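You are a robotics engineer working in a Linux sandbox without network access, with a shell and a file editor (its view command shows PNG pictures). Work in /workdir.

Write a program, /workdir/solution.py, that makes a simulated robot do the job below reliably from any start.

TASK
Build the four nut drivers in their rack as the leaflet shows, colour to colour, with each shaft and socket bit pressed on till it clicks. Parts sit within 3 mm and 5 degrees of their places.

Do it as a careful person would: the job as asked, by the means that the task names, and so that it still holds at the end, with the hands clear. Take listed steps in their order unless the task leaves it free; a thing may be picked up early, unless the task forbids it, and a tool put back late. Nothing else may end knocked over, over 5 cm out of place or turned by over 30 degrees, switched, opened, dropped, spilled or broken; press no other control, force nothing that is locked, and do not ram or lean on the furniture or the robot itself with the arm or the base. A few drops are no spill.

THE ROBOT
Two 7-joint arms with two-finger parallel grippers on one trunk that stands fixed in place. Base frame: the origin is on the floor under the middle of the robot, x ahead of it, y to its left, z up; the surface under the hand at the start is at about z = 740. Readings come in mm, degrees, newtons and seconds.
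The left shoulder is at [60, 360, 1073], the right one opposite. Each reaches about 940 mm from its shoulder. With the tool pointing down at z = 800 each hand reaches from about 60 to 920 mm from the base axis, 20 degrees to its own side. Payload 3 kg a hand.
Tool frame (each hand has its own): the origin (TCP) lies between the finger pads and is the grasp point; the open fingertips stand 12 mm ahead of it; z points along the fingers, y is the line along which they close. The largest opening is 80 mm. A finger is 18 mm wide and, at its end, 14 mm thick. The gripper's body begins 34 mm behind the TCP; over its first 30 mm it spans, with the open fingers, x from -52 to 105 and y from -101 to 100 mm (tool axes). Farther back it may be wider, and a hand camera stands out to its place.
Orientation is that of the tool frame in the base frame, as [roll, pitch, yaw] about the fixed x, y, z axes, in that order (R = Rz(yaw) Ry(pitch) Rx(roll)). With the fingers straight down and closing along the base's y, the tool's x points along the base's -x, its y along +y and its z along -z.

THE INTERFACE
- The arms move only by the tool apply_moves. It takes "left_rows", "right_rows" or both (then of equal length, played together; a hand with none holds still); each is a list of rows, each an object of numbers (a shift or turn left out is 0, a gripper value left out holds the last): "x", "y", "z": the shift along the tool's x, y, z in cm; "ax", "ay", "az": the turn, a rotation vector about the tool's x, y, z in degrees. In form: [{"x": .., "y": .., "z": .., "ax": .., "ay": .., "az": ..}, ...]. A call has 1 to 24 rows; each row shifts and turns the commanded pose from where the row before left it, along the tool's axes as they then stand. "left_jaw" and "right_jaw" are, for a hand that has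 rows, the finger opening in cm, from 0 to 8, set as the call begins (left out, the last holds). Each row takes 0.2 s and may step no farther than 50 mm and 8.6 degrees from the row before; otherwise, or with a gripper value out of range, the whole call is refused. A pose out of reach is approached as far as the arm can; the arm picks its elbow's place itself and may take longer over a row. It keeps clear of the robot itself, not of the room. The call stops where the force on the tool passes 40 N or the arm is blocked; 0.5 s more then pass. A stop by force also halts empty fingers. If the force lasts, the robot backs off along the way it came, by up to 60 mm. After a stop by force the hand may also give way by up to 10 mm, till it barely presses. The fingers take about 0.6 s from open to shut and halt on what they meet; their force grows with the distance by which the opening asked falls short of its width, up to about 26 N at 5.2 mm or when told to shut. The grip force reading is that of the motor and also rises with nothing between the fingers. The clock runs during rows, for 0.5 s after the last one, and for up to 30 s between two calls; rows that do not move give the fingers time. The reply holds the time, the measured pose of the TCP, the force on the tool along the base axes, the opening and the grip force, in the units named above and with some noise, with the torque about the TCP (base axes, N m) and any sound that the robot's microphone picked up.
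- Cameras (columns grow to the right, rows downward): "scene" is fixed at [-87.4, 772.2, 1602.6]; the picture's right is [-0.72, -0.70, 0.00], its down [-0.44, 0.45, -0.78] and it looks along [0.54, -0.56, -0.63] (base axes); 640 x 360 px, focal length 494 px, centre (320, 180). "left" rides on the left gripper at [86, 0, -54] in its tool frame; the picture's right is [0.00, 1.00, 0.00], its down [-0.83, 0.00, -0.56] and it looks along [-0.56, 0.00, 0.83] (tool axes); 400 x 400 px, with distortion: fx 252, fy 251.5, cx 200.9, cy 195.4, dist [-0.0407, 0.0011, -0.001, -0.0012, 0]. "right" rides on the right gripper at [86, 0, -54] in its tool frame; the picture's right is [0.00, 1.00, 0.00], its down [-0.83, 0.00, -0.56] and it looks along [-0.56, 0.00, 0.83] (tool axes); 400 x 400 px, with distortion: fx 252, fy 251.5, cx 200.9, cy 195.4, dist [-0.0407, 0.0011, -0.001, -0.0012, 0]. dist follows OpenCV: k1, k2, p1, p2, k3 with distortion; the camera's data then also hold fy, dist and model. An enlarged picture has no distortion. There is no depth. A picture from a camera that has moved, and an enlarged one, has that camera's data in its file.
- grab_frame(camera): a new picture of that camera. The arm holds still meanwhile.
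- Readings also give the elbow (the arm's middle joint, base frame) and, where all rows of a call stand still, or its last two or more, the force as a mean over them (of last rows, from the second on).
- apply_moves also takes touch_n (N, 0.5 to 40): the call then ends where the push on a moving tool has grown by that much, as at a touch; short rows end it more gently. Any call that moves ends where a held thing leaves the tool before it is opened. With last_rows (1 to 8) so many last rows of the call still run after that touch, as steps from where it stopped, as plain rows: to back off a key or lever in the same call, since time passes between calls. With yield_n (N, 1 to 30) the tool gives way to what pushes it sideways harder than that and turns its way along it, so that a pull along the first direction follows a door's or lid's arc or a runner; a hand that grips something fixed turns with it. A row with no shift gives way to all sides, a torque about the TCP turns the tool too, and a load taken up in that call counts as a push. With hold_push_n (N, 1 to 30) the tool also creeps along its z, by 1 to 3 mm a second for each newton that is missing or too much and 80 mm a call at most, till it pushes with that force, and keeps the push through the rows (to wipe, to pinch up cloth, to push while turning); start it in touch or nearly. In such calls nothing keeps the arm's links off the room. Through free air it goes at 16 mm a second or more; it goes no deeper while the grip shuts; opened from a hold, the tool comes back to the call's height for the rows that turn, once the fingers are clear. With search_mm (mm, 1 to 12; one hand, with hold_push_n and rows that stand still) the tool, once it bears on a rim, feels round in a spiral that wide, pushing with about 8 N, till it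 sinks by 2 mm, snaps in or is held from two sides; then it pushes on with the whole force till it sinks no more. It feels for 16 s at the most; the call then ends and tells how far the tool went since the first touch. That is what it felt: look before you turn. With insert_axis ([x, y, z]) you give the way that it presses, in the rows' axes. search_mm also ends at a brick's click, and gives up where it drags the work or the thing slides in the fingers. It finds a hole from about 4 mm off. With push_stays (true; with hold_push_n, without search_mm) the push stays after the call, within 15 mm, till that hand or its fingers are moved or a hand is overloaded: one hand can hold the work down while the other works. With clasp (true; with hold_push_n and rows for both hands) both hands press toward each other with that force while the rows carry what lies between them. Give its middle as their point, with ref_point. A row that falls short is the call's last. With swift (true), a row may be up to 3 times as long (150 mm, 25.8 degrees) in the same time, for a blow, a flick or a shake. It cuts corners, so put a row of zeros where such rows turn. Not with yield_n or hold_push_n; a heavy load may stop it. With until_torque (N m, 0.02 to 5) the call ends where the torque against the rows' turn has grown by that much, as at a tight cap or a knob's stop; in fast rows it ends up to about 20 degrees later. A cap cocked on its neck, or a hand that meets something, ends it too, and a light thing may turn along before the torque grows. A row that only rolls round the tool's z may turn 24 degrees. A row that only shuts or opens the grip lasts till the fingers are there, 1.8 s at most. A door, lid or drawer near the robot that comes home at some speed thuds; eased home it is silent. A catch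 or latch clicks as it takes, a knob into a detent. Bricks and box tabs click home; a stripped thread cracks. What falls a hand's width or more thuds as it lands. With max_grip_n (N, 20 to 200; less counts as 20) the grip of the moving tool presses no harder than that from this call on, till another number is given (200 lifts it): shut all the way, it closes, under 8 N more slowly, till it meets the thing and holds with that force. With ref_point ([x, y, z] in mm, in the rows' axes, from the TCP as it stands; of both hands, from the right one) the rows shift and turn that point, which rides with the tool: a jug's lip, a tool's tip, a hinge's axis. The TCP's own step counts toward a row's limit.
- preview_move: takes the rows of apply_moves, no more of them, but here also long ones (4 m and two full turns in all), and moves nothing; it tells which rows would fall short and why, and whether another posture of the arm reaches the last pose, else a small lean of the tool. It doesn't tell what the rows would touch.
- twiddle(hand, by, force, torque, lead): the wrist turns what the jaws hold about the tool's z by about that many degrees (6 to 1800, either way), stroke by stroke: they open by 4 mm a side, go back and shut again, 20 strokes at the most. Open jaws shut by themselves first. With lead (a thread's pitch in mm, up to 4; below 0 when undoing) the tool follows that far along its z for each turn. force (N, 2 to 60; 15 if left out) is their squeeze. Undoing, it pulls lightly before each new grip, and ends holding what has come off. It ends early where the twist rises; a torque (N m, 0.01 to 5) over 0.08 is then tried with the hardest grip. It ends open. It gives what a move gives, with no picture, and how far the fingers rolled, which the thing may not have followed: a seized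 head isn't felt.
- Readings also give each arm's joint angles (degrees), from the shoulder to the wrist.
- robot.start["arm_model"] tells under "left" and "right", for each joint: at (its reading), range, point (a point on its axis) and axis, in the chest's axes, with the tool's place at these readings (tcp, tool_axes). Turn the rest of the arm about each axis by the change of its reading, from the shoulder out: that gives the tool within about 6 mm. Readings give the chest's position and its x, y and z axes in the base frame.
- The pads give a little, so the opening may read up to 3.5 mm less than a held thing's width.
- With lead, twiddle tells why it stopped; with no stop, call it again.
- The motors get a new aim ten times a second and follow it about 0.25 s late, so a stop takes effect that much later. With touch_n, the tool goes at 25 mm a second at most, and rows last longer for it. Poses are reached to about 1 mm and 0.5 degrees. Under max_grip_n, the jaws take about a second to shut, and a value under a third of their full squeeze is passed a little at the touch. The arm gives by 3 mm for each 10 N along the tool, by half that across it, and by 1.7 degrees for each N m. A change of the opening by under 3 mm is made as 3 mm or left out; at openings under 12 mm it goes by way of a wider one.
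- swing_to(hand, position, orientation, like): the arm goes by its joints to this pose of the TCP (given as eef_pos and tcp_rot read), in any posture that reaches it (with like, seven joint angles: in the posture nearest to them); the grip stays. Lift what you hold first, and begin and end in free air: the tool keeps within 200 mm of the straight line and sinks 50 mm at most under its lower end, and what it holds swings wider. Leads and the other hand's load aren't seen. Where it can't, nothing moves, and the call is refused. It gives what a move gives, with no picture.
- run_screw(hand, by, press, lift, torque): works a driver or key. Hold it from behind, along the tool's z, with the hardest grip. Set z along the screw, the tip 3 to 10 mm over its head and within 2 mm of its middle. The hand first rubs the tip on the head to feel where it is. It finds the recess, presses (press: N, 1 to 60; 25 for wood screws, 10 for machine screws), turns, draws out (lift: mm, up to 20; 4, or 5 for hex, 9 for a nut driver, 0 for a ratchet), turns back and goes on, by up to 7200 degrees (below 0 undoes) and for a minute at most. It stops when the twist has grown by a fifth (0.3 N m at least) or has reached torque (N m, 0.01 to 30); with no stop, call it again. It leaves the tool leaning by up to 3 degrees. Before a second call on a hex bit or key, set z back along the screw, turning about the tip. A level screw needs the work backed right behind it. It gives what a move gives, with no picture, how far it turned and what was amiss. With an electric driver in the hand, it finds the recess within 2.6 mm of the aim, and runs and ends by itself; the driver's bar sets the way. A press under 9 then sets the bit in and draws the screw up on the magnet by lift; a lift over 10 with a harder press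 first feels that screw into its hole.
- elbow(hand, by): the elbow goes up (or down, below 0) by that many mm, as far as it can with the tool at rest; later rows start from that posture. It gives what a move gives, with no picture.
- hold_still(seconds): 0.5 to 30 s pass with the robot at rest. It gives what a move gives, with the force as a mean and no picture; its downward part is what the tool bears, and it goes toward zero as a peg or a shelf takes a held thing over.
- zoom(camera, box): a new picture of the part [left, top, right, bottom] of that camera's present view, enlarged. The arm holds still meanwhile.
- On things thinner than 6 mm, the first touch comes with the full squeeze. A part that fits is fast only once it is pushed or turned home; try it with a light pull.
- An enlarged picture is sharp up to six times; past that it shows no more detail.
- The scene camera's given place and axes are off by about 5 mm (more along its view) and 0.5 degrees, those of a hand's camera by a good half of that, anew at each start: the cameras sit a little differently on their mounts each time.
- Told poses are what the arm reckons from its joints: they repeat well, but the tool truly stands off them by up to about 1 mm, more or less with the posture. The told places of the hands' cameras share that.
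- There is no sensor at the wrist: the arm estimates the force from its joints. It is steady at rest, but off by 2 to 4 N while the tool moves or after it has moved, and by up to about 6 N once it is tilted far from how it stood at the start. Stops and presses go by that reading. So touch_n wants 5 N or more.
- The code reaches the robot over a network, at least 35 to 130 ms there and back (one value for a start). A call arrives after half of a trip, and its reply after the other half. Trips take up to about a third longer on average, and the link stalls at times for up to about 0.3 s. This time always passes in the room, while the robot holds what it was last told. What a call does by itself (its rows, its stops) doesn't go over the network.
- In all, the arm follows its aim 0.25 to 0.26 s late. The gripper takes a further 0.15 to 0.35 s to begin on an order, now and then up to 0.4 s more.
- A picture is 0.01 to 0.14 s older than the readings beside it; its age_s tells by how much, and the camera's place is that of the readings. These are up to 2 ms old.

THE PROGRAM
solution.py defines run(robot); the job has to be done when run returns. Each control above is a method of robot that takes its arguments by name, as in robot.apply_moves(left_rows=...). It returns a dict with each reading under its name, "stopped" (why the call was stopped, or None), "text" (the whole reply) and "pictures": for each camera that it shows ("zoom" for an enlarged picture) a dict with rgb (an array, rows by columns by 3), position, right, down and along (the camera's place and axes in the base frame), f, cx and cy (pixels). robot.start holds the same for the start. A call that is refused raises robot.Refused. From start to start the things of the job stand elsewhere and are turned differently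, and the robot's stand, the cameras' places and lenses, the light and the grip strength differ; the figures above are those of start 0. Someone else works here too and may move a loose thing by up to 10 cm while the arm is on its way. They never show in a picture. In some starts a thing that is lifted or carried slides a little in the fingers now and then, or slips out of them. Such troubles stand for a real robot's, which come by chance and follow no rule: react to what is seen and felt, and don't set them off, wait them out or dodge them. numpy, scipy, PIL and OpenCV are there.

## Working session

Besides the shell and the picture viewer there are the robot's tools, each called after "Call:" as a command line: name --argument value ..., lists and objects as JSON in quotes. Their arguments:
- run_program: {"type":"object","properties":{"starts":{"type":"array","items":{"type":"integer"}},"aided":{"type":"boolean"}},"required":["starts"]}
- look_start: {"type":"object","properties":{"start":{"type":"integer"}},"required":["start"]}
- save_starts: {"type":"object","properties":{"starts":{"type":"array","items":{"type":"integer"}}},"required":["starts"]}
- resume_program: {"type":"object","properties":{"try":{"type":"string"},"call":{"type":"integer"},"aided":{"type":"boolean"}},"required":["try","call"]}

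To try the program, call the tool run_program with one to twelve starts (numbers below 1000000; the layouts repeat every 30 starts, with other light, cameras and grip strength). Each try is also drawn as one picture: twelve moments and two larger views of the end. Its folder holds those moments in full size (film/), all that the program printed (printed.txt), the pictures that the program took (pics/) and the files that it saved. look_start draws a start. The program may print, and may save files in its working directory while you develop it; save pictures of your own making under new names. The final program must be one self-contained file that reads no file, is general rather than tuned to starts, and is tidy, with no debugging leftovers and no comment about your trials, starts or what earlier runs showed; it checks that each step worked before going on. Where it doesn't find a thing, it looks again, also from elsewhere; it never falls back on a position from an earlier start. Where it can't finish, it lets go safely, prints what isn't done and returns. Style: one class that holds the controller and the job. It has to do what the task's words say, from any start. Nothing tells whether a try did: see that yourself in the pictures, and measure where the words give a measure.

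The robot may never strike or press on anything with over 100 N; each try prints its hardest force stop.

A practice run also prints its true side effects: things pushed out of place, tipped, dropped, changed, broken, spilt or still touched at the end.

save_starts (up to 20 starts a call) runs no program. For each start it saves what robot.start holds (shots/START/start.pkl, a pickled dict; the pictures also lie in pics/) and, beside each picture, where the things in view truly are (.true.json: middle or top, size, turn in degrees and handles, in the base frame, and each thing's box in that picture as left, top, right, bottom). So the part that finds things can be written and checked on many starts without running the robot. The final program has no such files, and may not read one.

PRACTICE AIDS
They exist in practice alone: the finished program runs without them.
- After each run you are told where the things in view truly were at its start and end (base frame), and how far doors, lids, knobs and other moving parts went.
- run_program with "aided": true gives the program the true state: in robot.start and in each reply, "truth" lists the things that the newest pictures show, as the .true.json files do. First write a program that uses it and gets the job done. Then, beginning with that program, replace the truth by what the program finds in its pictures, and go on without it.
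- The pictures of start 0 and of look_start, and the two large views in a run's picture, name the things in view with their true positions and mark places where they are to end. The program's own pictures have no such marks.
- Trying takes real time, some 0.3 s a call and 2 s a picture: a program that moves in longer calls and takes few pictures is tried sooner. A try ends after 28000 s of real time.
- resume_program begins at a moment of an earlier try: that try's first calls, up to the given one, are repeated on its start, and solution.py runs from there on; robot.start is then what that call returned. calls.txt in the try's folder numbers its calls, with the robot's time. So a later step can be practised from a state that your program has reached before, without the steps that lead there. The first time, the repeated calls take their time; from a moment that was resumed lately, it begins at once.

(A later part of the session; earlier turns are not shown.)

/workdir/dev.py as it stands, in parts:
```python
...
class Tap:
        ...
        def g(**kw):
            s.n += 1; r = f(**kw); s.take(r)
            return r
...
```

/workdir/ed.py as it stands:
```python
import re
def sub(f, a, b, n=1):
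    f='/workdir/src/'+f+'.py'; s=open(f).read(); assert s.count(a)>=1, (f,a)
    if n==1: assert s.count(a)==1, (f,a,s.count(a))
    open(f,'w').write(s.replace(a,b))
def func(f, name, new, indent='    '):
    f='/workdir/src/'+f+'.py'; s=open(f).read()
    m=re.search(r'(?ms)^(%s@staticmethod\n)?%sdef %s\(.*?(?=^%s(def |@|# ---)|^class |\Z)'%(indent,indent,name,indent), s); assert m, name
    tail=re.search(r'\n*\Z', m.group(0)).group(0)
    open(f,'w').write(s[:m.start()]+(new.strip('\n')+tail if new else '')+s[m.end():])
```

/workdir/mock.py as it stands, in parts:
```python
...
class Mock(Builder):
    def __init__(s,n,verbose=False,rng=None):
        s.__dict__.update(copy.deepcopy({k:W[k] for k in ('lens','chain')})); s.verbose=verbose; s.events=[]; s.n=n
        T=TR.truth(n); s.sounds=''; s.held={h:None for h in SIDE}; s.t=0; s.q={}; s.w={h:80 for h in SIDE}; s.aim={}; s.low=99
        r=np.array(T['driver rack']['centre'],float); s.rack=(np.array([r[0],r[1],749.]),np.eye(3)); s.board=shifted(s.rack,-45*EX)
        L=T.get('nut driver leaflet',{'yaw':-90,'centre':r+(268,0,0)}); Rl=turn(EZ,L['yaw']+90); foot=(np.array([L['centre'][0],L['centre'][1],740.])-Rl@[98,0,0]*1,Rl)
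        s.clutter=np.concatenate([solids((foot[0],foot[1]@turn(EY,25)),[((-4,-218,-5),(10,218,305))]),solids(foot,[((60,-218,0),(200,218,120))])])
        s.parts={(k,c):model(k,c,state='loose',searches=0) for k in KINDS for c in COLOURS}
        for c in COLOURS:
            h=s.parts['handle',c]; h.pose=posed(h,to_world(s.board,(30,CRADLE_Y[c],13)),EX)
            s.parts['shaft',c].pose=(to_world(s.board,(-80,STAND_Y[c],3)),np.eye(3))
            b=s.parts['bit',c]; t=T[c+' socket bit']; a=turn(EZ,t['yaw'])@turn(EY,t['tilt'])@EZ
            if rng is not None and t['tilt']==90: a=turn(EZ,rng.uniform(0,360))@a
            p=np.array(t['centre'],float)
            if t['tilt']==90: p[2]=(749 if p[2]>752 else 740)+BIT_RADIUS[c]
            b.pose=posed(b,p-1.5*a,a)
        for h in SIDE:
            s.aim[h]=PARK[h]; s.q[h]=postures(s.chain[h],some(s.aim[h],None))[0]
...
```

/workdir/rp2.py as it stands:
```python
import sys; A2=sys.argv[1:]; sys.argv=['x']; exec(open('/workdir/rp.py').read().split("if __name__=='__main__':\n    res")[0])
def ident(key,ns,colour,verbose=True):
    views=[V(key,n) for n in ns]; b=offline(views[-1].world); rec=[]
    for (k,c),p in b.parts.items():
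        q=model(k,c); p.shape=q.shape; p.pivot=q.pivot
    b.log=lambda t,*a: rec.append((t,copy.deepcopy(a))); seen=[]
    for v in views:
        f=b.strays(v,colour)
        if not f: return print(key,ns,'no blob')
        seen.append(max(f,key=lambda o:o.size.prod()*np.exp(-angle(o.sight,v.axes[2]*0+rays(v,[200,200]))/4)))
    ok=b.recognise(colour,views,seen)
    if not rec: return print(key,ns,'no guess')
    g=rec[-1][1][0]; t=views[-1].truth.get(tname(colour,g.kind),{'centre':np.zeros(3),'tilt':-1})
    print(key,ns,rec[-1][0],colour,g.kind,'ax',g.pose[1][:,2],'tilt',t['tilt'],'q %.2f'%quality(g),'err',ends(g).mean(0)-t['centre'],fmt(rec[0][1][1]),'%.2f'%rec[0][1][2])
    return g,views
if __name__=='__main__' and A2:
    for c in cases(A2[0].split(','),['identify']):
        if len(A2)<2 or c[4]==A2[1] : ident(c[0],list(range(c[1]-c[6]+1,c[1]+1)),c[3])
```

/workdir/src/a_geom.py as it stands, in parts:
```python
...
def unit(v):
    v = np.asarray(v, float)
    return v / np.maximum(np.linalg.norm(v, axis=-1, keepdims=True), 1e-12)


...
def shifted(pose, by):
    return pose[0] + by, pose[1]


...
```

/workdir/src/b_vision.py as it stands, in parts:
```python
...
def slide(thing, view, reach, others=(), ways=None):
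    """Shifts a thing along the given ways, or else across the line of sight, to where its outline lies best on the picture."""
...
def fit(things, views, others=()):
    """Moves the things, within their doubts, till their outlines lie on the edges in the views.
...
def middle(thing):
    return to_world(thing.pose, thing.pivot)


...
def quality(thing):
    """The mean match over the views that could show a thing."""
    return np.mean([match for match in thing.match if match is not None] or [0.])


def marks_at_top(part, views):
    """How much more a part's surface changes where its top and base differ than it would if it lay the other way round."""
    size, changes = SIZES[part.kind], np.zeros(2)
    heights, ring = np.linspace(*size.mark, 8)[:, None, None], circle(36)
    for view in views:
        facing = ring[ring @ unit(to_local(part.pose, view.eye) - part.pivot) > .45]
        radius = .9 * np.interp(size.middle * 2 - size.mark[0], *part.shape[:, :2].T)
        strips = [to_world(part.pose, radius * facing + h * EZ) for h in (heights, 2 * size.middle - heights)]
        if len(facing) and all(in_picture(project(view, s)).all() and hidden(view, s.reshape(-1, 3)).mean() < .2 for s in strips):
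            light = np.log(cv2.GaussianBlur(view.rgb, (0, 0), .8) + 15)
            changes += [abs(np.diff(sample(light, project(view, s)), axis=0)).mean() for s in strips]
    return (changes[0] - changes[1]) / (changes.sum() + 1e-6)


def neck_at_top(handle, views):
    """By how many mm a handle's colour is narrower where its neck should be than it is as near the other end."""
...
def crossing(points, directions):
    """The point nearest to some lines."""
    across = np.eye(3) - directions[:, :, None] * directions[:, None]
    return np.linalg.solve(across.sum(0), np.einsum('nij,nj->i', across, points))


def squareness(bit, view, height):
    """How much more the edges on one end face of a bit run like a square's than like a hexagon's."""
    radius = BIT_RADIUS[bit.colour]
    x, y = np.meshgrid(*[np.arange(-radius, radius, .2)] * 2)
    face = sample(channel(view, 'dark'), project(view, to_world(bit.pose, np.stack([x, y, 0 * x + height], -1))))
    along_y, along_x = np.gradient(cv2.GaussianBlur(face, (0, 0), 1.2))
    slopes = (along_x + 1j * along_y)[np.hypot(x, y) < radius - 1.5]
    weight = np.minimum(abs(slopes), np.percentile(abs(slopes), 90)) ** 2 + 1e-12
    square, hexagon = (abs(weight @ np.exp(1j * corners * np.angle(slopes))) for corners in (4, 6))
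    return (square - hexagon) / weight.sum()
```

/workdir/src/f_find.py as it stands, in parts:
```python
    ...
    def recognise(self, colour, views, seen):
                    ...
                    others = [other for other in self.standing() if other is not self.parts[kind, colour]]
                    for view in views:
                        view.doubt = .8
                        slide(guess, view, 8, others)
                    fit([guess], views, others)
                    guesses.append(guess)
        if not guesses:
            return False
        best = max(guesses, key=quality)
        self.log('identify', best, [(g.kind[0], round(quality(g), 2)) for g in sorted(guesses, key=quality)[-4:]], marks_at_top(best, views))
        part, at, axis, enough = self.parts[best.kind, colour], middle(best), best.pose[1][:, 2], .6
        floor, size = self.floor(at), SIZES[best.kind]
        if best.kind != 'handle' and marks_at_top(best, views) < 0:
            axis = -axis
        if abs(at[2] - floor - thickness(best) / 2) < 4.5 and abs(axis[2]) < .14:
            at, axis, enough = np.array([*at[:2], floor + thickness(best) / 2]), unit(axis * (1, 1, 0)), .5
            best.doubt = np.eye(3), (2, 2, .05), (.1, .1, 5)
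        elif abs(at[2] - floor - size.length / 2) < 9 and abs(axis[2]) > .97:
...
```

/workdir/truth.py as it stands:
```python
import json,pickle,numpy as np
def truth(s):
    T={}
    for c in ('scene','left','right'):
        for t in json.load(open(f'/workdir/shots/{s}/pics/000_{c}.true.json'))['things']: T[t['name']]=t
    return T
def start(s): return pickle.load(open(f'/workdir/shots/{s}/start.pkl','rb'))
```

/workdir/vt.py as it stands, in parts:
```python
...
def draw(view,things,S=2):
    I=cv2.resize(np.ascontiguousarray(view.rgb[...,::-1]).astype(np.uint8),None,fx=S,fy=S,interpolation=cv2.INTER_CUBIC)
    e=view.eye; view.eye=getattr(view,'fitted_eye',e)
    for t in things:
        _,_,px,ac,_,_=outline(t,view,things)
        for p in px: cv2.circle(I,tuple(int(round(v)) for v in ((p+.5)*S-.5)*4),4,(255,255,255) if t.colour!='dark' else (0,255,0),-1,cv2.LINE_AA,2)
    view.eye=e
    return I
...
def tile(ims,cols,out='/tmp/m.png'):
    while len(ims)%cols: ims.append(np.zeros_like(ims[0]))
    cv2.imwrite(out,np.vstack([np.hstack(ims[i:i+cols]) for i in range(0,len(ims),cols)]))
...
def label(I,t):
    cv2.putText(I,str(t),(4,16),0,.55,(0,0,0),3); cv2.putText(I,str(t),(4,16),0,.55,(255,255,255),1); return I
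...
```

```bash
cd /workdir && export OMP_NUM_THREADS=1 && cat rp.py && cat > /tmp/e.py <<'E'
from ed import *
sub('f_find','''        best = max(guesses, key=quality)
''','''        best = max(guesses, key=lambda g: quality(g) + (.05 * np.clip(neck_at_top(g, views), -2, 0) if g.kind == 'handle' else 0))
''')
E
PYTHONPATH=. python /tmp/e.py; sed -i 's/(30,CRADLE_Y\[c\],13)/(25,CRADLE_Y[c],13)/' mock.py; time python rp2.py 26 | cut -c1-220
```

```text
"""Replay of recorded vision calls: python rp.py RUNS TAGS [-v]"""
import sys; ARGS=sys.argv[1:]; sys.argv[0]='vt.py'; exec(open('/workdir/vt.py').read().split("if __name__=='__main__'")[0])
import re, collections, os
def tname(c,k): return '%s %s %s'%(c,'socket' if k=='bit' else 'driver',k)
def cases(runs,tags):
    for r in runs:
        for d in sorted(glob.glob('/workdir/runs/%03d_start*'%int(r))):
            key='%d.%s'%(int(r),d.split('start')[-1])
            for l in open(d+'/log.txt'):
                m=re.match(r'#(\d+) v(\d+) t(\d+) (\w+): <(\w+) (\w+) (\w*) .*?m \[(.*?)\]',l)
                if m and m.group(4) in tags: yield key,int(m.group(2)),m.group(4),m.group(5),m.group(6),m.group(7),len(m.group(8).split(','))
def replay(key,n,tag,colour,kind,state,nv):
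    views=[V(key,k) for k in range(n-nv+1,n+1)]; b=offline(views[0].world); rec=[]
    for p in b.parts.values(): p.shape=profile(p.kind,p.colour)
    b.log=lambda t,*a: rec.append((t,copy.deepcopy(a))); q=list(views); b.close_up=lambda *a: q.pop(0); part=b.parts[kind,colour]
    b.review=lambda: None
    ok=True
    try:
        if tag=='refit':
            if part.pose is None: return None
            ok=b.refit(part,views[0],12)
        if tag=='offered': b.look_at_offer(views[0].hand)
        if tag=='compare': b.compare(part,[v.hand for v in views])
        if tag=='sits': ok=b.sits(part,[views[0].hand])
    except Setback: ok=False
    a=[x for t,x in rec if t==tag][-1]; thing=a[0]; t=views[-1].truth.get(tname(colour,kind))
    err=ends(thing).mean(0)-t['centre']; terr=None
    if tag=='compare':
        tg=a[1]; tt=views[-1].truth[tname(colour,'handle' if kind=='shaft' else 'shaft')]['centre'] if kind!='handle' else np.array(views[-1].truth['driver rack']['centre'])+(0,HOLE_Y[colour],0)
        terr=(to_world(tg.pose,tg.pivot if kind=='handle' else EZ*(46 if kind=='shaft' else 108))-tt)
    return SimpleNamespace(key=key,n=n,tag=tag,colour=colour,kind=kind,ok=ok,thing=thing,err=err,terr=terr,args=a,views=views)
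def summary(res,verbose=False):
    g=collections.defaultdict(list)
    for r in res: g[r.tag,r.kind,r.colour].append(r)
    for k in sorted(g):
        R=g[k]; M=np.array([[m if m is not None else np.nan for m in (r.thing.match+[None])[:2]] for r in R])
        e=np.array([np.linalg.norm((r.err-(r.terr if r.terr is not None else 0))[:2]) for r in R])
        s='%-8s %-6s %-6s n%3d fail %d  m mean %s min %s  exy med %.1f max %.1f'%(*k,len(R),sum(not r.ok for r in R),np.nanmean(M,0),np.nanmin(M,0),np.median(e),e.max())
        if k[0]=='compare': Q=[quality(r.args[1]) for r in R]; s+=' target %.2f min %.2f'%(np.mean(Q),min(Q))
        print(s)
if __name__=='__main__':
    res=[r for r in (replay(*c) for c in cases(ARGS[0].split(','),ARGS[1].split(','))) if r]
    summary(res)
    if '-v' in ARGS:
        for r in res:
            if not r.ok or quality(r.thing)<.5 or np.linalg.norm(r.err[:2])>4: print(r.key,r.n,r.tag,r.colour,r.kind,r.ok,np.array(r.thing.match,float),r.err)
26.0 [18, 19] unclear yellow handle ax [ 0.03 -0.03 -1.  ] tilt 90 q 0.24 err [  61.47 -565.55 -275.57] [[h 0.13] [h 0.15] [h 0.22] [h 0.24]] -0.21
26.0 [20, 21] found green bit ax [-0.93  0.38 -0.  ] tilt 90 q 0.93 err [ 0.84  0.42 -0.35] [[b 0.38] [b 0.48] [b 0.48] [b 0.93]] -0.86
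26.0 [22, 23] found red bit ax [-0.24  0.97 -0.  ] tilt 90 q 0.81 err [0.64 0.4  0.1 ] [[s 0.48] [b 0.57] [b 0.85] [b 0.85]] -0.67
26.0 [24, 25] found blue bit ax [-0.48 -0.88  0.  ] tilt 90 q 0.91 err [-0.15 -0.25  0.1 ] [[b 0.31] [s 0.35] [b 0.51] [b 0.93]] -0.71
26.11 [16, 17] found yellow bit ax [-0.95 -0.31  0.  ] tilt 90 q 0.88 err [-0.02 -0.32 -0.15] [[s 0.39] [s 0.45] [b 0.74] [b 0.88]] -0.87
26.11 [18, 19] found yellow shaft ax [-0.   -0.01  1.  ] tilt 0 q 0.72 err [  0.61 148.58  -9.6 ] [[b 0.31] [b 0.44] [s 0.47] [s 0.70]] 0.00
26.11 [20, 21] unclear yellow handle ax [-0.21 -0.14 -0.97] tilt 90 q 0.26 err [ 218.55 -591.29  -73.31] [[h 0.17] [h 0.24] [h 0.25] [h 0.27]] 0.00
26.11 [22, 23] unclear yellow handle ax [-0.    0.08 -1.  ] tilt 90 q 0.17 err [ 219.21 -579.15  -48.3 ] [[h 0.10] [h 0.12] [h 0.13] [h 0.17]] -0.80
26.11 [24, 25] unclear yellow handle ax [-0.    0.03  1.  ] tilt 90 q 0.16 err [ 255.1  -587.2   -29.44] [[h 0.06] [h 0.08] [h 0.16] [h 0.21]] 0.00
26.11 [37, 38] found yellow bit ax [-0.94 -0.33  0.  ] tilt 90 q 0.69 err [ 0.93  0.54 -0.15] [[b 0.51] [s 0.51] [b 0.69] [b 0.70]] 0.84
26.11 [39, 40] found green bit ax [-0.36 -0.93  0.  ] tilt 90 q 0.93 err [-0.75  1.51 -0.34] [[b 0.35] [b 0.37] [b 0.90] [b 0.91]] -0.77
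26.11 [41, 42] found red bit ax [ 0.63  0.78 -0.  ] tilt 90 q 0.91 err [-0.29  1.31  0.1 ] [[s 0.44] [b 0.63] [b 0.87] [b 0.87]] -0.81
26.11 [43, 44] found blue bit ax [ 0.94  0.34 -0.  ] tilt 90 q 0.88 err [-0.24 -0.2   0.1 ] [[b 0.32] [s 0.36] [b 0.38] [b 0.90]] 0.79
26.11 [55, 56] found green handle ax [ 1.    0.04 -0.  ] tilt 90 q 0.77 err [1.65 0.49 0.  ] [[h 0.59] [h 0.59] [h 0.76] [h 0.76]] -0.01
26.11 [59, 60] found green handle ax [ 1.    0.05 -0.  ] tilt 90 q 0.77 err [0.15 0.5  0.  ] [[h 0.58] [h 0.58] [h 0.76] [h 0.76]] -0.01
26.11 [63, 64] found green handle ax [ 1.    0.05 -0.  ] tilt 90 q 0.76 err [0.04 0.22 0.  ] [[h 0.58] [h 0.58] [h 0.76] [h 0.76]] -0.00
26.11 [74, 75] unclear blue shaft ax [-0.25 -0.67  0.7 ] tilt 0 q 0.32 err [ 57.02 -94.99  11.62] [[s 0.28] [b 0.29] [b 0.30] [s 0.33]] -0.91
26.11 [76, 77] found blue handle ax [ 0. -0.  1.] tilt 0 q 0.78 err [ 0.25  1.52 -0.  ] [[h 0.46] [h 0.46] [h 0.76] [h 0.76]] -0.02
26.11 [79, 80] found blue handle ax [-0. -0.  1.] tilt 0 q 0.70 err [ 0.82  1.99 -0.  ] [[h 0.43] [h 0.49] [h 0.69] [h 0.74]] 0.16
26.11 [112, 113] no guess
26.11 [114, 115] found yellow bit ax [-0.92  0.38 -0.  ] tilt 90 q 0.85 err [-0.99  0.73 -0.15] [[b 0.34] [b 0.37] [b 0.82] [b 0.82]] -0.52
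26.11 [142, 143] unclear yellow bit ax [-0.31 -0.33  0.89] tilt 90 q 0.34 err [ 430.29 -512.48  686.92] [[b 0.21] [b 0.23] [b 0.30] [b 0.34]] 0.00
26.11 [165, 166] unclear yellow bit ax [-0.29 -0.36  0.89] tilt 90 q 0.36 err [ 431.85 -514.02  684.12] [[b 0.23] [b 0.24] [b 0.26] [b 0.36]] 0.00
26.16 [18, 19] found yellow bit ax [ 0.59 -0.81  0.  ] tilt 90 q 0.89 err [ 0.28 -2.01 -0.15] [[b 0.40] [b 0.43] [b 0.90] [b 0.90]] 0.82
26.16 [20, 21] found green bit ax [0.56 0.83 0.  ] tilt 90 q 0.94 err [-0.46  0.21 -0.35] [[s 0.37] [b 0.48] [b 0.76] [b 0.91]] -0.85
26.16 [22, 23] found red bit ax [-0.13  0.99 -0.  ] tilt 90 q 0.93 err [-0.51 -0.26  0.1 ] [[s 0.56] [b 0.62] [b 0.88] [b 0.89]] -0.76
26.16 [24, 25] found blue bit ax [-0.24  0.97 -0.05] tilt 90 q 0.61 err [ 0.03 -5.31  5.21] [[b 0.37] [s 0.40] [b 0.41] [b 0.62]] -0.46
26.16 [30, 31] found yellow handle ax [ 1.   -0.04 -0.  ] tilt 90 q 0.76 err [-0.49 -0.58 -0.  ] [[h 0.71] [h 0.75] [h 0.76] [h 0.77]] 0.00
26.16 [48, 49] found red bit ax [ 0.87  0.5  -0.  ] tilt 90 q 0.91 err [-0.16 -0.43  0.1 ] [[s 0.40] [s 0.45] [b 0.87] [b 0.87]] 0.84
26.16 [51, 52] found red bit ax [ 0.86  0.5  -0.  ] tilt 90 q 0.91 err [-0.18 -0.39  0.1 ] [[s 0.44] [s 0.44] [b 0.88] [b 0.88]] 0.84
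26.16 [54, 55] found red bit ax [ 0.87  0.5  -0.  ] tilt 90 q 0.92 err [-0.17 -0.42  0.1 ] [[s 0.44] [s 0.44] [b 0.88] [b 0.88]] 0.85
26.16 [57, 58] found red bit ax [ 0.87  0.5  -0.  ] tilt 90 q 0.90 err [-0.24 -0.36  0.1 ] [[s 0.39] [s 0.44] [b 0.87] [b 0.87]] 0.84
26.16 [60, 61] found red bit ax [ 0.86  0.5  -0.  ] tilt 90 q 0.90 err [-0.23 -0.23  0.1 ] [[s 0.44] [s 0.44] [b 0.87] [b 0.87]] 0.85
26.16 [63, 64] found red bit ax [ 0.87  0.5  -0.  ] tilt 90 q 0.90 err [-0.08 -0.31  0.1 ] [[s 0.44] [s 0.44] [b 0.87] [b 0.87]] 0.86
26.16 [66, 67] found red bit ax [ 0.87  0.5  -0.  ] tilt 90 q 0.91 err [-0.23 -0.52  0.1 ] [[s 0.40] [s 0.45] [b 0.87] [b 0.87]] 0.83
26.16 [69, 70] found red bit ax [ 0.87  0.5  -0.  ] tilt 90 q 0.91 err [-0.26 -0.42  0.1 ] [[s 0.44] [s 0.44] [b 0.88] [b 0.88]] 0.85
26.16 [72, 73] found red bit ax [ 0.86  0.5  -0.  ] tilt 90 q 0.90 err [-0.22 -0.42  0.1 ] [[s 0.44] [s 0.44] [b 0.87] [b 0.87]] 0.82
26.16 [85, 86] found yellow handle ax [ 0.16 -0.99 -0.  ] tilt 90 q 0.77 err [-1.12 -0.29 -0.  ] [[h 0.59] [h 0.61] [h 0.78] [h 0.78]] -0.19
26.26 [16, 17] found yellow bit ax [ 0.38 -0.93  0.  ] tilt 90 q 0.92 err [-0.91  0.49 -0.15] [[b 0.46] [b 0.48] [b 0.91] [b 0.91]] 0.88
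26.26 [18, 19] unclear green bit ax [ 0. -0. -1.] tilt 180 q 0.37 err [-2.83  0.84  0.5 ] [[s 0.21] [s 0.21] [s 0.30] [b 0.40]] 0.00
26.26 [21, 22] found green bit ax [-0. -0. -1.] tilt 180 q 0.56 err [-2.37  0.    0.5 ] [[b 0.24] [s 0.24] [b 0.24] [b 0.42]] -0.22
26.26 [23, 24] found red bit ax [ 0.95 -0.32  0.  ] tilt 90 q 0.95 err [ 0.77 -2.38  0.1 ] [[s 0.41] [s 0.41] [b 0.94] [b 0.94]] 0.78
26.26 [25, 26] found blue bit ax [1.   0.04 0.  ] tilt 90 q 0.92 err [-1.17 -1.72  0.1 ] [[s 0.28] [b 0.30] [b 0.41] [b 0.94]] 0.80
26.26 [31, 32] found yellow handle ax [ 1. -0. -0.] tilt 90 q 0.87 err [-2.05  0.31 -0.01] [[h 0.58] [h 0.59] [h 0.88] [h 0.88]] -0.25
26.26 [35, 36] found yellow handle ax [ 1. -0.  0.] tilt 90 q 0.87 err [-1.79 -0.45 -0.01] [[h 0.59] [h 0.60] [h 0.88] [h 0.89]] -0.23
26.26 [57, 58] found yellow handle ax [ 1. -0. -0.] tilt 90 q 0.88 err [-1.77 -0.41 -0.01] [[h 0.59] [h 0.62] [h 0.89] [h 0.89]] -0.24
26.26 [61, 62] found yellow handle ax [ 1. -0.  0.] tilt 90 q 0.86 err [-1.8  -0.12 -0.01] [[h 0.60] [h 0.60] [h 0.88] [h 0.88]] -0.23
26.26 [65, 66] found yellow handle ax [ 1. -0.  0.] tilt 90 q 0.87 err [-1.64 -0.33 -0.01] [[h 0.59] [h 0.60] [h 0.87] [h 0.89]] -0.22
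26.26 [91, 92] unclear red bit ax [ 0. -0.  1.] tilt 0 q 0.40 err [-1.5   1.58  0.5 ] [[b 0.16] [b 0.19] [b 0.34] [b 0.40]] 0.40
26.26 [102, 103] unclear red bit ax [-0.43 -0.01 -0.9 ] tilt 0 q 0.47 err [-1.63  1.06 -9.87] [[b 0.14] [b 0.20] [b 0.39] [b 0.46]] -0.34
26.3 [16, 17] found yellow bit ax [ 0.9   0.45 -0.  ] tilt 90 q 0.87 err [-1.56 -0.31 -0.15] [[b 0.39] [s 0.42] [b 0.83] [b 0.83]] -0.84
26.3 [18, 19] found green bit ax [ 0.53  0.85 -0.  ] tilt 90 q 0.95 err [-1.19 -0.09 -0.34] [[s 0.29] [b 0.40] [b 0.91] [b 0.91]] -0.86
26.3 [20, 21] found red bit ax [-0.92 -0.38 -0.11] tilt 90 q 0.81 err [-0.05 -0.67  4.71] [[b 0.45] [b 0.48] [s 0.49] [b 0.81]] -0.81
26.3 [22, 23] found blue bit ax [-0.27  0.96  0.  ] tilt 90 q 0.86 err [-1.01 -1.44  0.1 ] [[s 0.32] [b 0.38] [b 0.74] [b 0.92]] 0.80
26.3 [76, 77] found green bit ax [-0. -0.  1.] tilt 0 q 0.46 err [-1.57  1.39 -1.51] [[b 0.19] [b 0.22] [b 0.27] [b 0.40]] -0.07
26.3 [87, 88] found green bit ax [-0. -0.  1.] tilt 0 q 0.45 err [-1.56  1.56 -1.51] [[b 0.21] [b 0.22] [b 0.25] [b 0.38]] -0.04
26.7 [16, 17] found yellow bit ax [0.59 0.81 0.  ] tilt 90 q 0.87 err [-0.1  -0.4  -0.15] [[s 0.33] [b 0.68] [b 0.70] [b 0.85]] -0.90
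26.7 [18, 19] found green bit ax [-0.15 -0.99 -0.  ] tilt 90 q 0.95 err [ 0.85 -0.76 -0.35] [[b 0.46] [b 0.46] [b 0.94] [b 0.94]] 0.77
26.7 [20, 21] found red bit ax [-0.05 -1.    0.  ] tilt 90 q 0.92 err [ 0.48 -0.89  0.1 ] [[s 0.49] [s 0.49] [b 0.92] [b 0.93]] 0.77
26.7 [22, 23] found blue bit ax [ 0.6 -0.8 -0. ] tilt 90 q 0.93 err [ 0.68 -0.99  0.1 ] [[s 0.32] [b 0.49] [b 0.49] [b 0.93]] 0.92
26.7 [38, 39] found red handle ax [-0. -1. -0.] tilt 90 q 0.79 err [ 0.92 -0.67 -0.01] [[h 0.59] [h 0.60] [h 0.83] [h 0.83]] -0.18
real	1m6.187s
user	1m4.713s
sys	0m1.484s
```

```bash
cd /workdir && export OMP_NUM_THREADS=1 && cat > /tmp/t.py <<'E'
import sys; sys.argv=['x']; exec(open('/workdir/rp2.py').read().split("if __name__=='__main__' and A2")[0])
ims=[]
for key,ns,c in (('26.3',[76,77],'green'),('26.7',[79,80],'green'),('26.26',[18,19],'green'),('26.26',[21,22],'green'),('26.26',[91,92],'red'),('26.26',[102,103],'red')):
    r=ident(key,ns,c)
    if r:
        for v in r[1]: ims.append(label(draw(v,[r[0]],1),'%s %d'%(key,v.n)))
tile(ims,4)
E
python /tmp/t.py | cut -c1-200
```

```text
26.3 [76, 77] found green bit ax [-0. -0.  1.] tilt 0 q 0.46 err [-1.57  1.39 -1.51] [[b 0.19] [b 0.22] [b 0.27] [b 0.40]] -0.07
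26.7 [79, 80] unclear green bit ax [-0.   -0.01  1.  ] tilt 0 q 0.33 err [-3.77  0.93 -9.53] [[b 0.18] [b 0.19] [b 0.20] [b 0.34]] 0.29
26.26 [18, 19] unclear green bit ax [ 0. -0. -1.] tilt 180 q 0.37 err [-2.83  0.84  0.5 ] [[s 0.21] [s 0.21] [s 0.30] [b 0.40]] 0.00
26.26 [21, 22] found green bit ax [-0. -0. -1.] tilt 180 q 0.56 err [-2.37  0.    0.5 ] [[b 0.24] [s 0.24] [b 0.24] [b 0.42]] -0.22
26.26 [91, 92] unclear red bit ax [ 0. -0.  1.] tilt 0 q 0.40 err [-1.5   1.58  0.5 ] [[b 0.16] [b 0.19] [b 0.34] [b 0.40]] 0.40
26.26 [102, 103] unclear red bit ax [-0.43 -0.01 -0.9 ] tilt 0 q 0.47 err [-1.63  1.06 -9.87] [[b 0.14] [b 0.20] [b 0.39] [b 0.46]] -0.34
```

View /tmp/m.png

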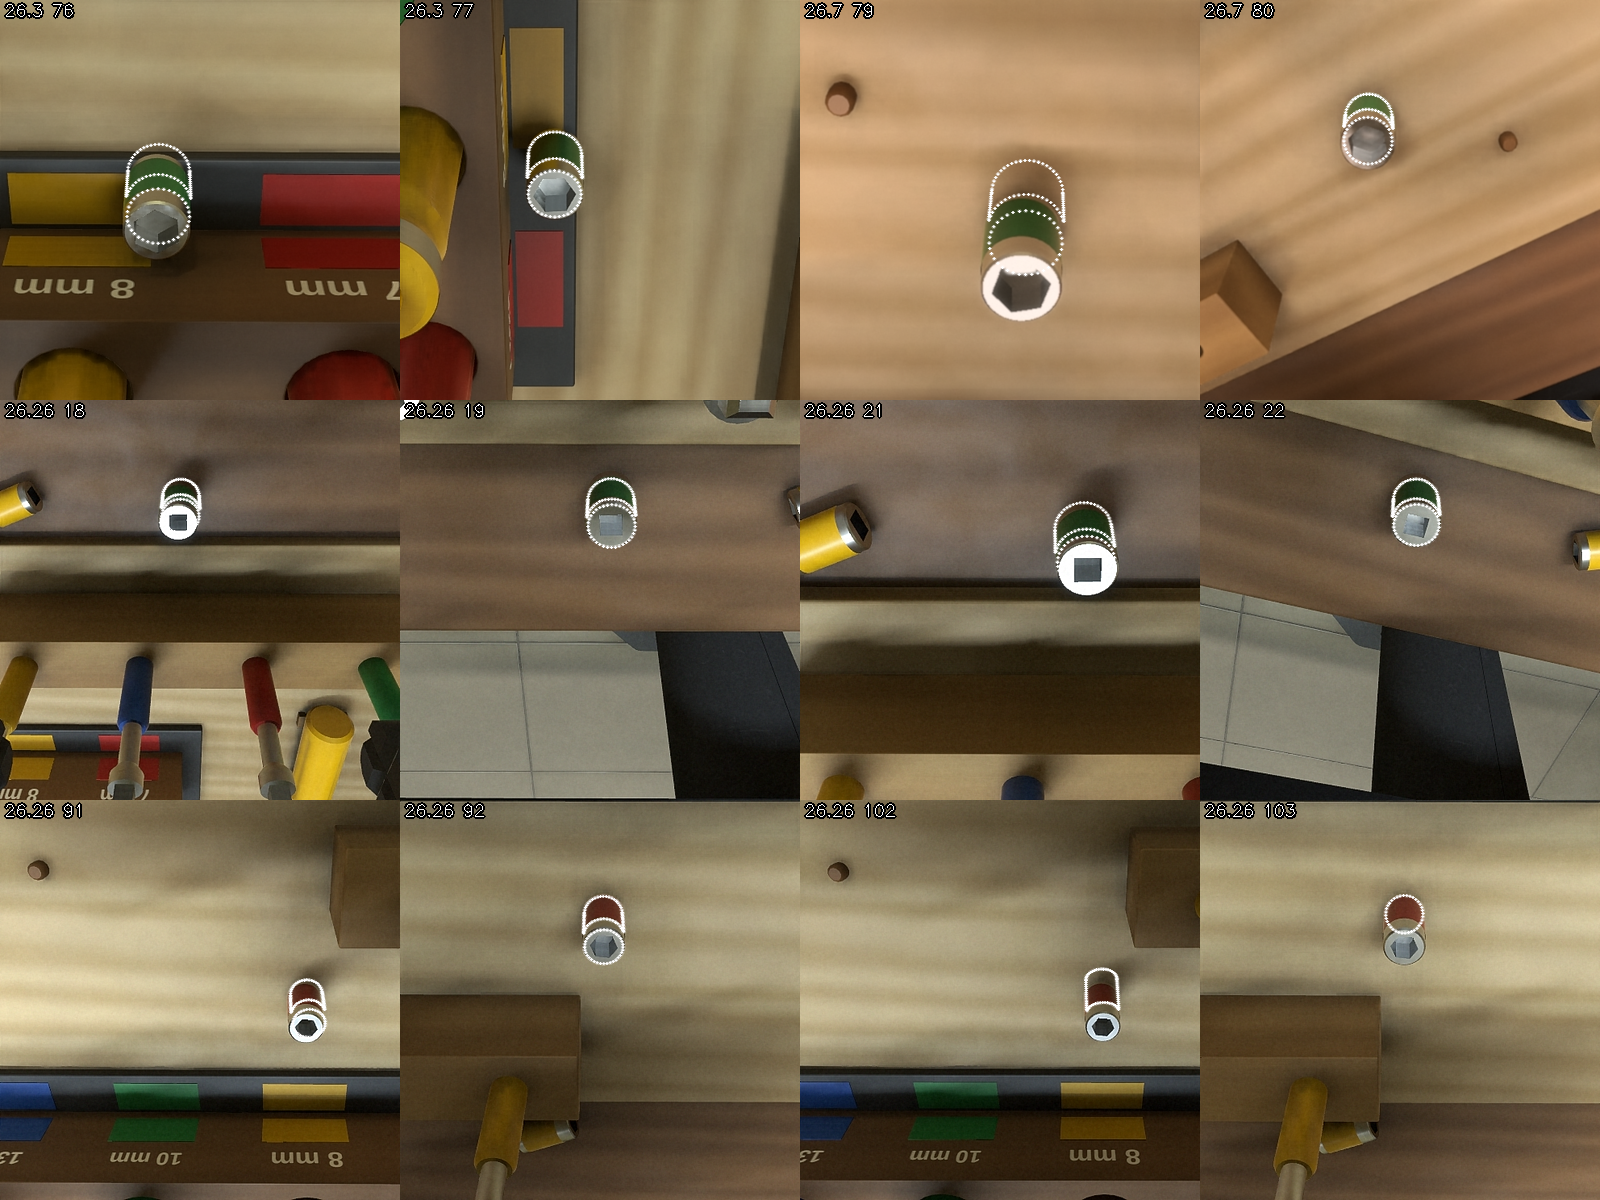

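```bash
cd /workdir && export OMP_NUM_THREADS=1 && cat > /tmp/e.py <<'E'
from ed import *
sub('f_find','''                    for view in views:
                        view.doubt = .8
                        slide(guess, view, 8, others)
                    fit([guess], views, others)
''','''                    triangulate(guess, views, others)
''')
sub('b_vision','''def squareness(''','''def triangulate(thing, views, others):
    """Finds a roughly placed thing in each of several views by itself, then fits it to them all."""
    start, sights = thing.pose, []
    for view in views:
        thing.pose, view.doubt = start, .8
        slide(thing, view, 10, others)
        sights.append(unit(middle(thing) - view.eye))
    thing.pose = shifted(thing.pose, crossing(np.array([view.eye for view in views]), np.array(sights)) - middle(thing))
    fit([thing], views, others)


def squareness(''')
E
PYTHONPATH=. python /tmp/e.py; python /tmp/t.py | cut -c1-200; python rp2.py 26 | cut -c1-220 | grep -v '^26.16 \[[567]' | awk '{print}' | sed 's/\[\[.*\]\]//' 
```

```text
26.3 [76, 77] found green bit ax [-0.  0.  1.] tilt 0 q 0.44 err [-1.4   1.21 -1.51] [[b 0.20] [b 0.24] [b 0.28] [b 0.71]] 0.38
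26.7 [79, 80] found green bit ax [-0. -0.  1.] tilt 0 q 0.71 err [-0.63 -0.36  0.5 ] [[b 0.17] [b 0.18] [b 0.34] [b 0.71]] 0.57
26.26 [18, 19] found green bit ax [-0.  0. -1.] tilt 180 q 0.67 err [-1.2   0.47  0.5 ] [[b 0.25] [b 0.26] [s 0.29] [b 0.56]] 0.00
26.26 [21, 22] found green bit ax [ 0. -0. -1.] tilt 180 q 0.77 err [-1.17  0.27  0.5 ] [[b 0.24] [b 0.24] [s 0.26] [b 0.63]] -0.72
26.26 [91, 92] found red bit ax [ 0. -0.  1.] tilt 0 q 0.53 err [-0.43  1.21  0.5 ] [[b 0.19] [b 0.21] [b 0.37] [b 0.54]] 0.54
26.26 [102, 103] found red bit ax [ 0. -0.  1.] tilt 0 q 0.52 err [-0.47  1.    0.5 ] [[b 0.19] [b 0.19] [b 0.46] [b 0.51]] 0.22
26.0 [18, 19] unclear yellow handle ax [-0.05 -0.03 -1.  ] tilt 90 q 0.22 err [  63.68 -565.54 -286.26]  -0.26
26.0 [20, 21] found green bit ax [-0.93  0.38 -0.  ] tilt 90 q 0.93 err [ 0.84  0.42 -0.35]  -0.86
26.0 [22, 23] found red bit ax [-0.24  0.97 -0.  ] tilt 90 q 0.81 err [0.64 0.4  0.1 ]  -0.67
26.0 [24, 25] found blue bit ax [-0.48 -0.88  0.  ] tilt 90 q 0.91 err [-0.15 -0.25  0.1 ]  -0.71
26.11 [16, 17] found yellow bit ax [-0.95 -0.32  0.  ] tilt 90 q 0.88 err [-0.02 -0.32 -0.15]  -0.87
26.11 [18, 19] found yellow shaft ax [-0.   -0.01  1.  ] tilt 0 q 0.73 err [  0.6  148.6  -10.79]  0.00
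26.11 [20, 21] unclear yellow handle ax [-0.08 -0.11 -0.99] tilt 90 q 0.26 err [ 228.96 -591.95  -67.85]  0.17
26.11 [22, 23] unclear yellow handle ax [ 0.99 -0.07  0.1 ] tilt 90 q 0.18 err [ 220.62 -583.86  -22.65]  -0.23
26.11 [24, 25] unclear yellow handle ax [-0.01  0.03  1.  ] tilt 90 q 0.17 err [ 255.86 -587.26  -30.76]  0.00
26.11 [37, 38] found yellow bit ax [-0.93 -0.36  0.  ] tilt 90 q 0.71 err [ 0.68  0.11 -0.15]  0.69
26.11 [39, 40] found green bit ax [-0.36 -0.93  0.  ] tilt 90 q 0.93 err [-0.75  1.5  -0.34]  -0.77
26.11 [41, 42] found red bit ax [ 0.63  0.78 -0.  ] tilt 90 q 0.91 err [-0.29  1.31  0.1 ]  -0.81
26.11 [43, 44] found blue bit ax [ 0.94  0.34 -0.  ] tilt 90 q 0.88 err [-0.24 -0.2   0.1 ]  0.79
26.11 [55, 56] found green handle ax [ 1.    0.04 -0.  ] tilt 90 q 0.78 err [1.47 0.46 0.  ]  -0.06
26.11 [59, 60] found green handle ax [ 1.    0.05 -0.  ] tilt 90 q 0.76 err [-0.24  0.28  0.  ]  -0.03
26.11 [63, 64] found green handle ax [ 1.    0.05 -0.  ] tilt 90 q 0.75 err [-0.15  0.12  0.  ]  -0.01
26.11 [74, 75] unclear blue shaft ax [-0.25 -0.66  0.71] tilt 0 q 0.32 err [ 57.03 -95.04  11.67]  -0.92
26.11 [76, 77] found blue handle ax [ 0. -0.  1.] tilt 0 q 0.78 err [ 0.25  1.52 -0.  ]  -0.01
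26.11 [79, 80] found blue handle ax [-0. -0.  1.] tilt 0 q 0.71 err [ 0.83  1.92 -0.  ]  0.15
26.11 [112, 113] no guess
26.11 [114, 115] found yellow bit ax [-0.92  0.38 -0.  ] tilt 90 q 0.85 err [-1.    0.73 -0.15]  -0.52
26.11 [142, 143] unclear yellow bit ax [-0.29 -0.37  0.88] tilt 90 q 0.32 err [ 431.29 -511.91  684.26]  0.00
26.11 [165, 166] unclear yellow bit ax [-0.26 -0.36  0.9 ] tilt 90 q 0.36 err [ 433.1  -512.46  680.4 ]  0.00
26.16 [18, 19] found yellow bit ax [ 0.59 -0.81  0.  ] tilt 90 q 0.89 err [ 0.28 -2.01 -0.15]  0.82
26.16 [20, 21] found green bit ax [0.56 0.83 0.  ] tilt 90 q 0.94 err [-0.46  0.21 -0.35]  -0.86
26.16 [22, 23] found red bit ax [-0.13  0.99 -0.  ] tilt 90 q 0.93 err [-0.51 -0.26  0.1 ]  -0.76
26.16 [24, 25] found blue bit ax [-0.24  0.97  0.  ] tilt 90 q 0.96 err [ 0.03 -1.45  0.1 ]  -0.78
26.16 [30, 31] found yellow handle ax [ 1.   -0.04 -0.  ] tilt 90 q 0.76 err [-0.5  -0.57 -0.  ]  0.00
26.16 [48, 49] found red bit ax [ 0.87  0.5  -0.  ] tilt 90 q 0.91 err [-0.16 -0.43  0.1 ]  0.84
26.16 [85, 86] found yellow handle ax [ 0.16 -0.99 -0.  ] tilt 90 q 0.77 err [-1.12 -0.29 -0.  ]  -0.19
26.26 [16, 17] found yellow bit ax [ 0.38 -0.93  0.  ] tilt 90 q 0.92 err [-0.91  0.49 -0.15]  0.88
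26.26 [18, 19] found green bit ax [-0.  0. -1.] tilt 180 q 0.67 err [-1.2   0.47  0.5 ]  0.00
26.26 [21, 22] found green bit ax [ 0. -0. -1.] tilt 180 q 0.77 err [-1.17  0.27  0.5 ]  -0.72
26.26 [23, 24] found red bit ax [ 0.95 -0.32  0.  ] tilt 90 q 0.95 err [ 0.77 -2.38  0.1 ]  0.79
26.26 [25, 26] found blue bit ax [1.   0.04 0.  ] tilt 90 q 0.92 err [-1.17 -1.71  0.1 ]  0.79
26.26 [31, 32] found yellow handle ax [ 1. -0. -0.] tilt 90 q 0.87 err [-2.03  0.31 -0.01]  -0.25
26.26 [35, 36] found yellow handle ax [ 1. -0.  0.] tilt 90 q 0.87 err [-1.78 -0.45 -0.01]  -0.23
26.26 [57, 58] found yellow handle ax [ 1. -0. -0.] tilt 90 q 0.88 err [-1.76 -0.41 -0.01]  -0.24
26.26 [61, 62] found yellow handle ax [ 1. -0.  0.] tilt 90 q 0.86 err [-1.78 -0.11 -0.01]  -0.23
26.26 [65, 66] found yellow handle ax [ 1. -0.  0.] tilt 90 q 0.87 err [-1.63 -0.32 -0.01]  -0.22
26.26 [91, 92] found red bit ax [ 0. -0.  1.] tilt 0 q 0.53 err [-0.43  1.21  0.5 ]  0.54
26.26 [102, 103] found red bit ax [ 0. -0.  1.] tilt 0 q 0.52 err [-0.47  1.    0.5 ]  0.22
26.3 [16, 17] found yellow bit ax [ 0.9   0.45 -0.  ] tilt 90 q 0.87 err [-1.56 -0.31 -0.15]  -0.84
26.3 [18, 19] found green bit ax [ 0.53  0.85 -0.  ] tilt 90 q 0.95 err [-1.19 -0.09 -0.34]  -0.86
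26.3 [20, 21] found red bit ax [-0.93 -0.37  0.  ] tilt 90 q 0.85 err [-0.77 -1.33  0.11]  -0.66
26.3 [22, 23] found blue bit ax [-0.27  0.96  0.  ] tilt 90 q 0.86 err [-1.01 -1.44  0.1 ]  0.79
26.3 [76, 77] found green bit ax [-0.  0.  1.] tilt 0 q 0.44 err [-1.4   1.21 -1.51]  0.38
26.3 [87, 88] unclear green bit ax [-0. -0.  1.] tilt 0 q 0.32 err [-1.63  0.7  -1.51]  0.45
26.7 [16, 17] found yellow bit ax [0.59 0.81 0.  ] tilt 90 q 0.87 err [-0.1  -0.4  -0.15]  -0.89
26.7 [18, 19] found green bit ax [-0.15 -0.99 -0.  ] tilt 90 q 0.95 err [ 0.85 -0.76 -0.35]  0.77
26.7 [20, 21] found red bit ax [-0.05 -1.    0.  ] tilt 90 q 0.92 err [ 0.48 -0.88  0.1 ]  0.78
26.7 [22, 23] found blue bit ax [ 0.6 -0.8 -0. ] tilt 90 q 0.93 err [ 0.68 -0.98  0.1 ]  0.93
26.7 [38, 39] found red handle ax [-0. -1. -0.] tilt 90 q 0.79 err [ 0.94 -0.64 -0.01]  -0.17
```

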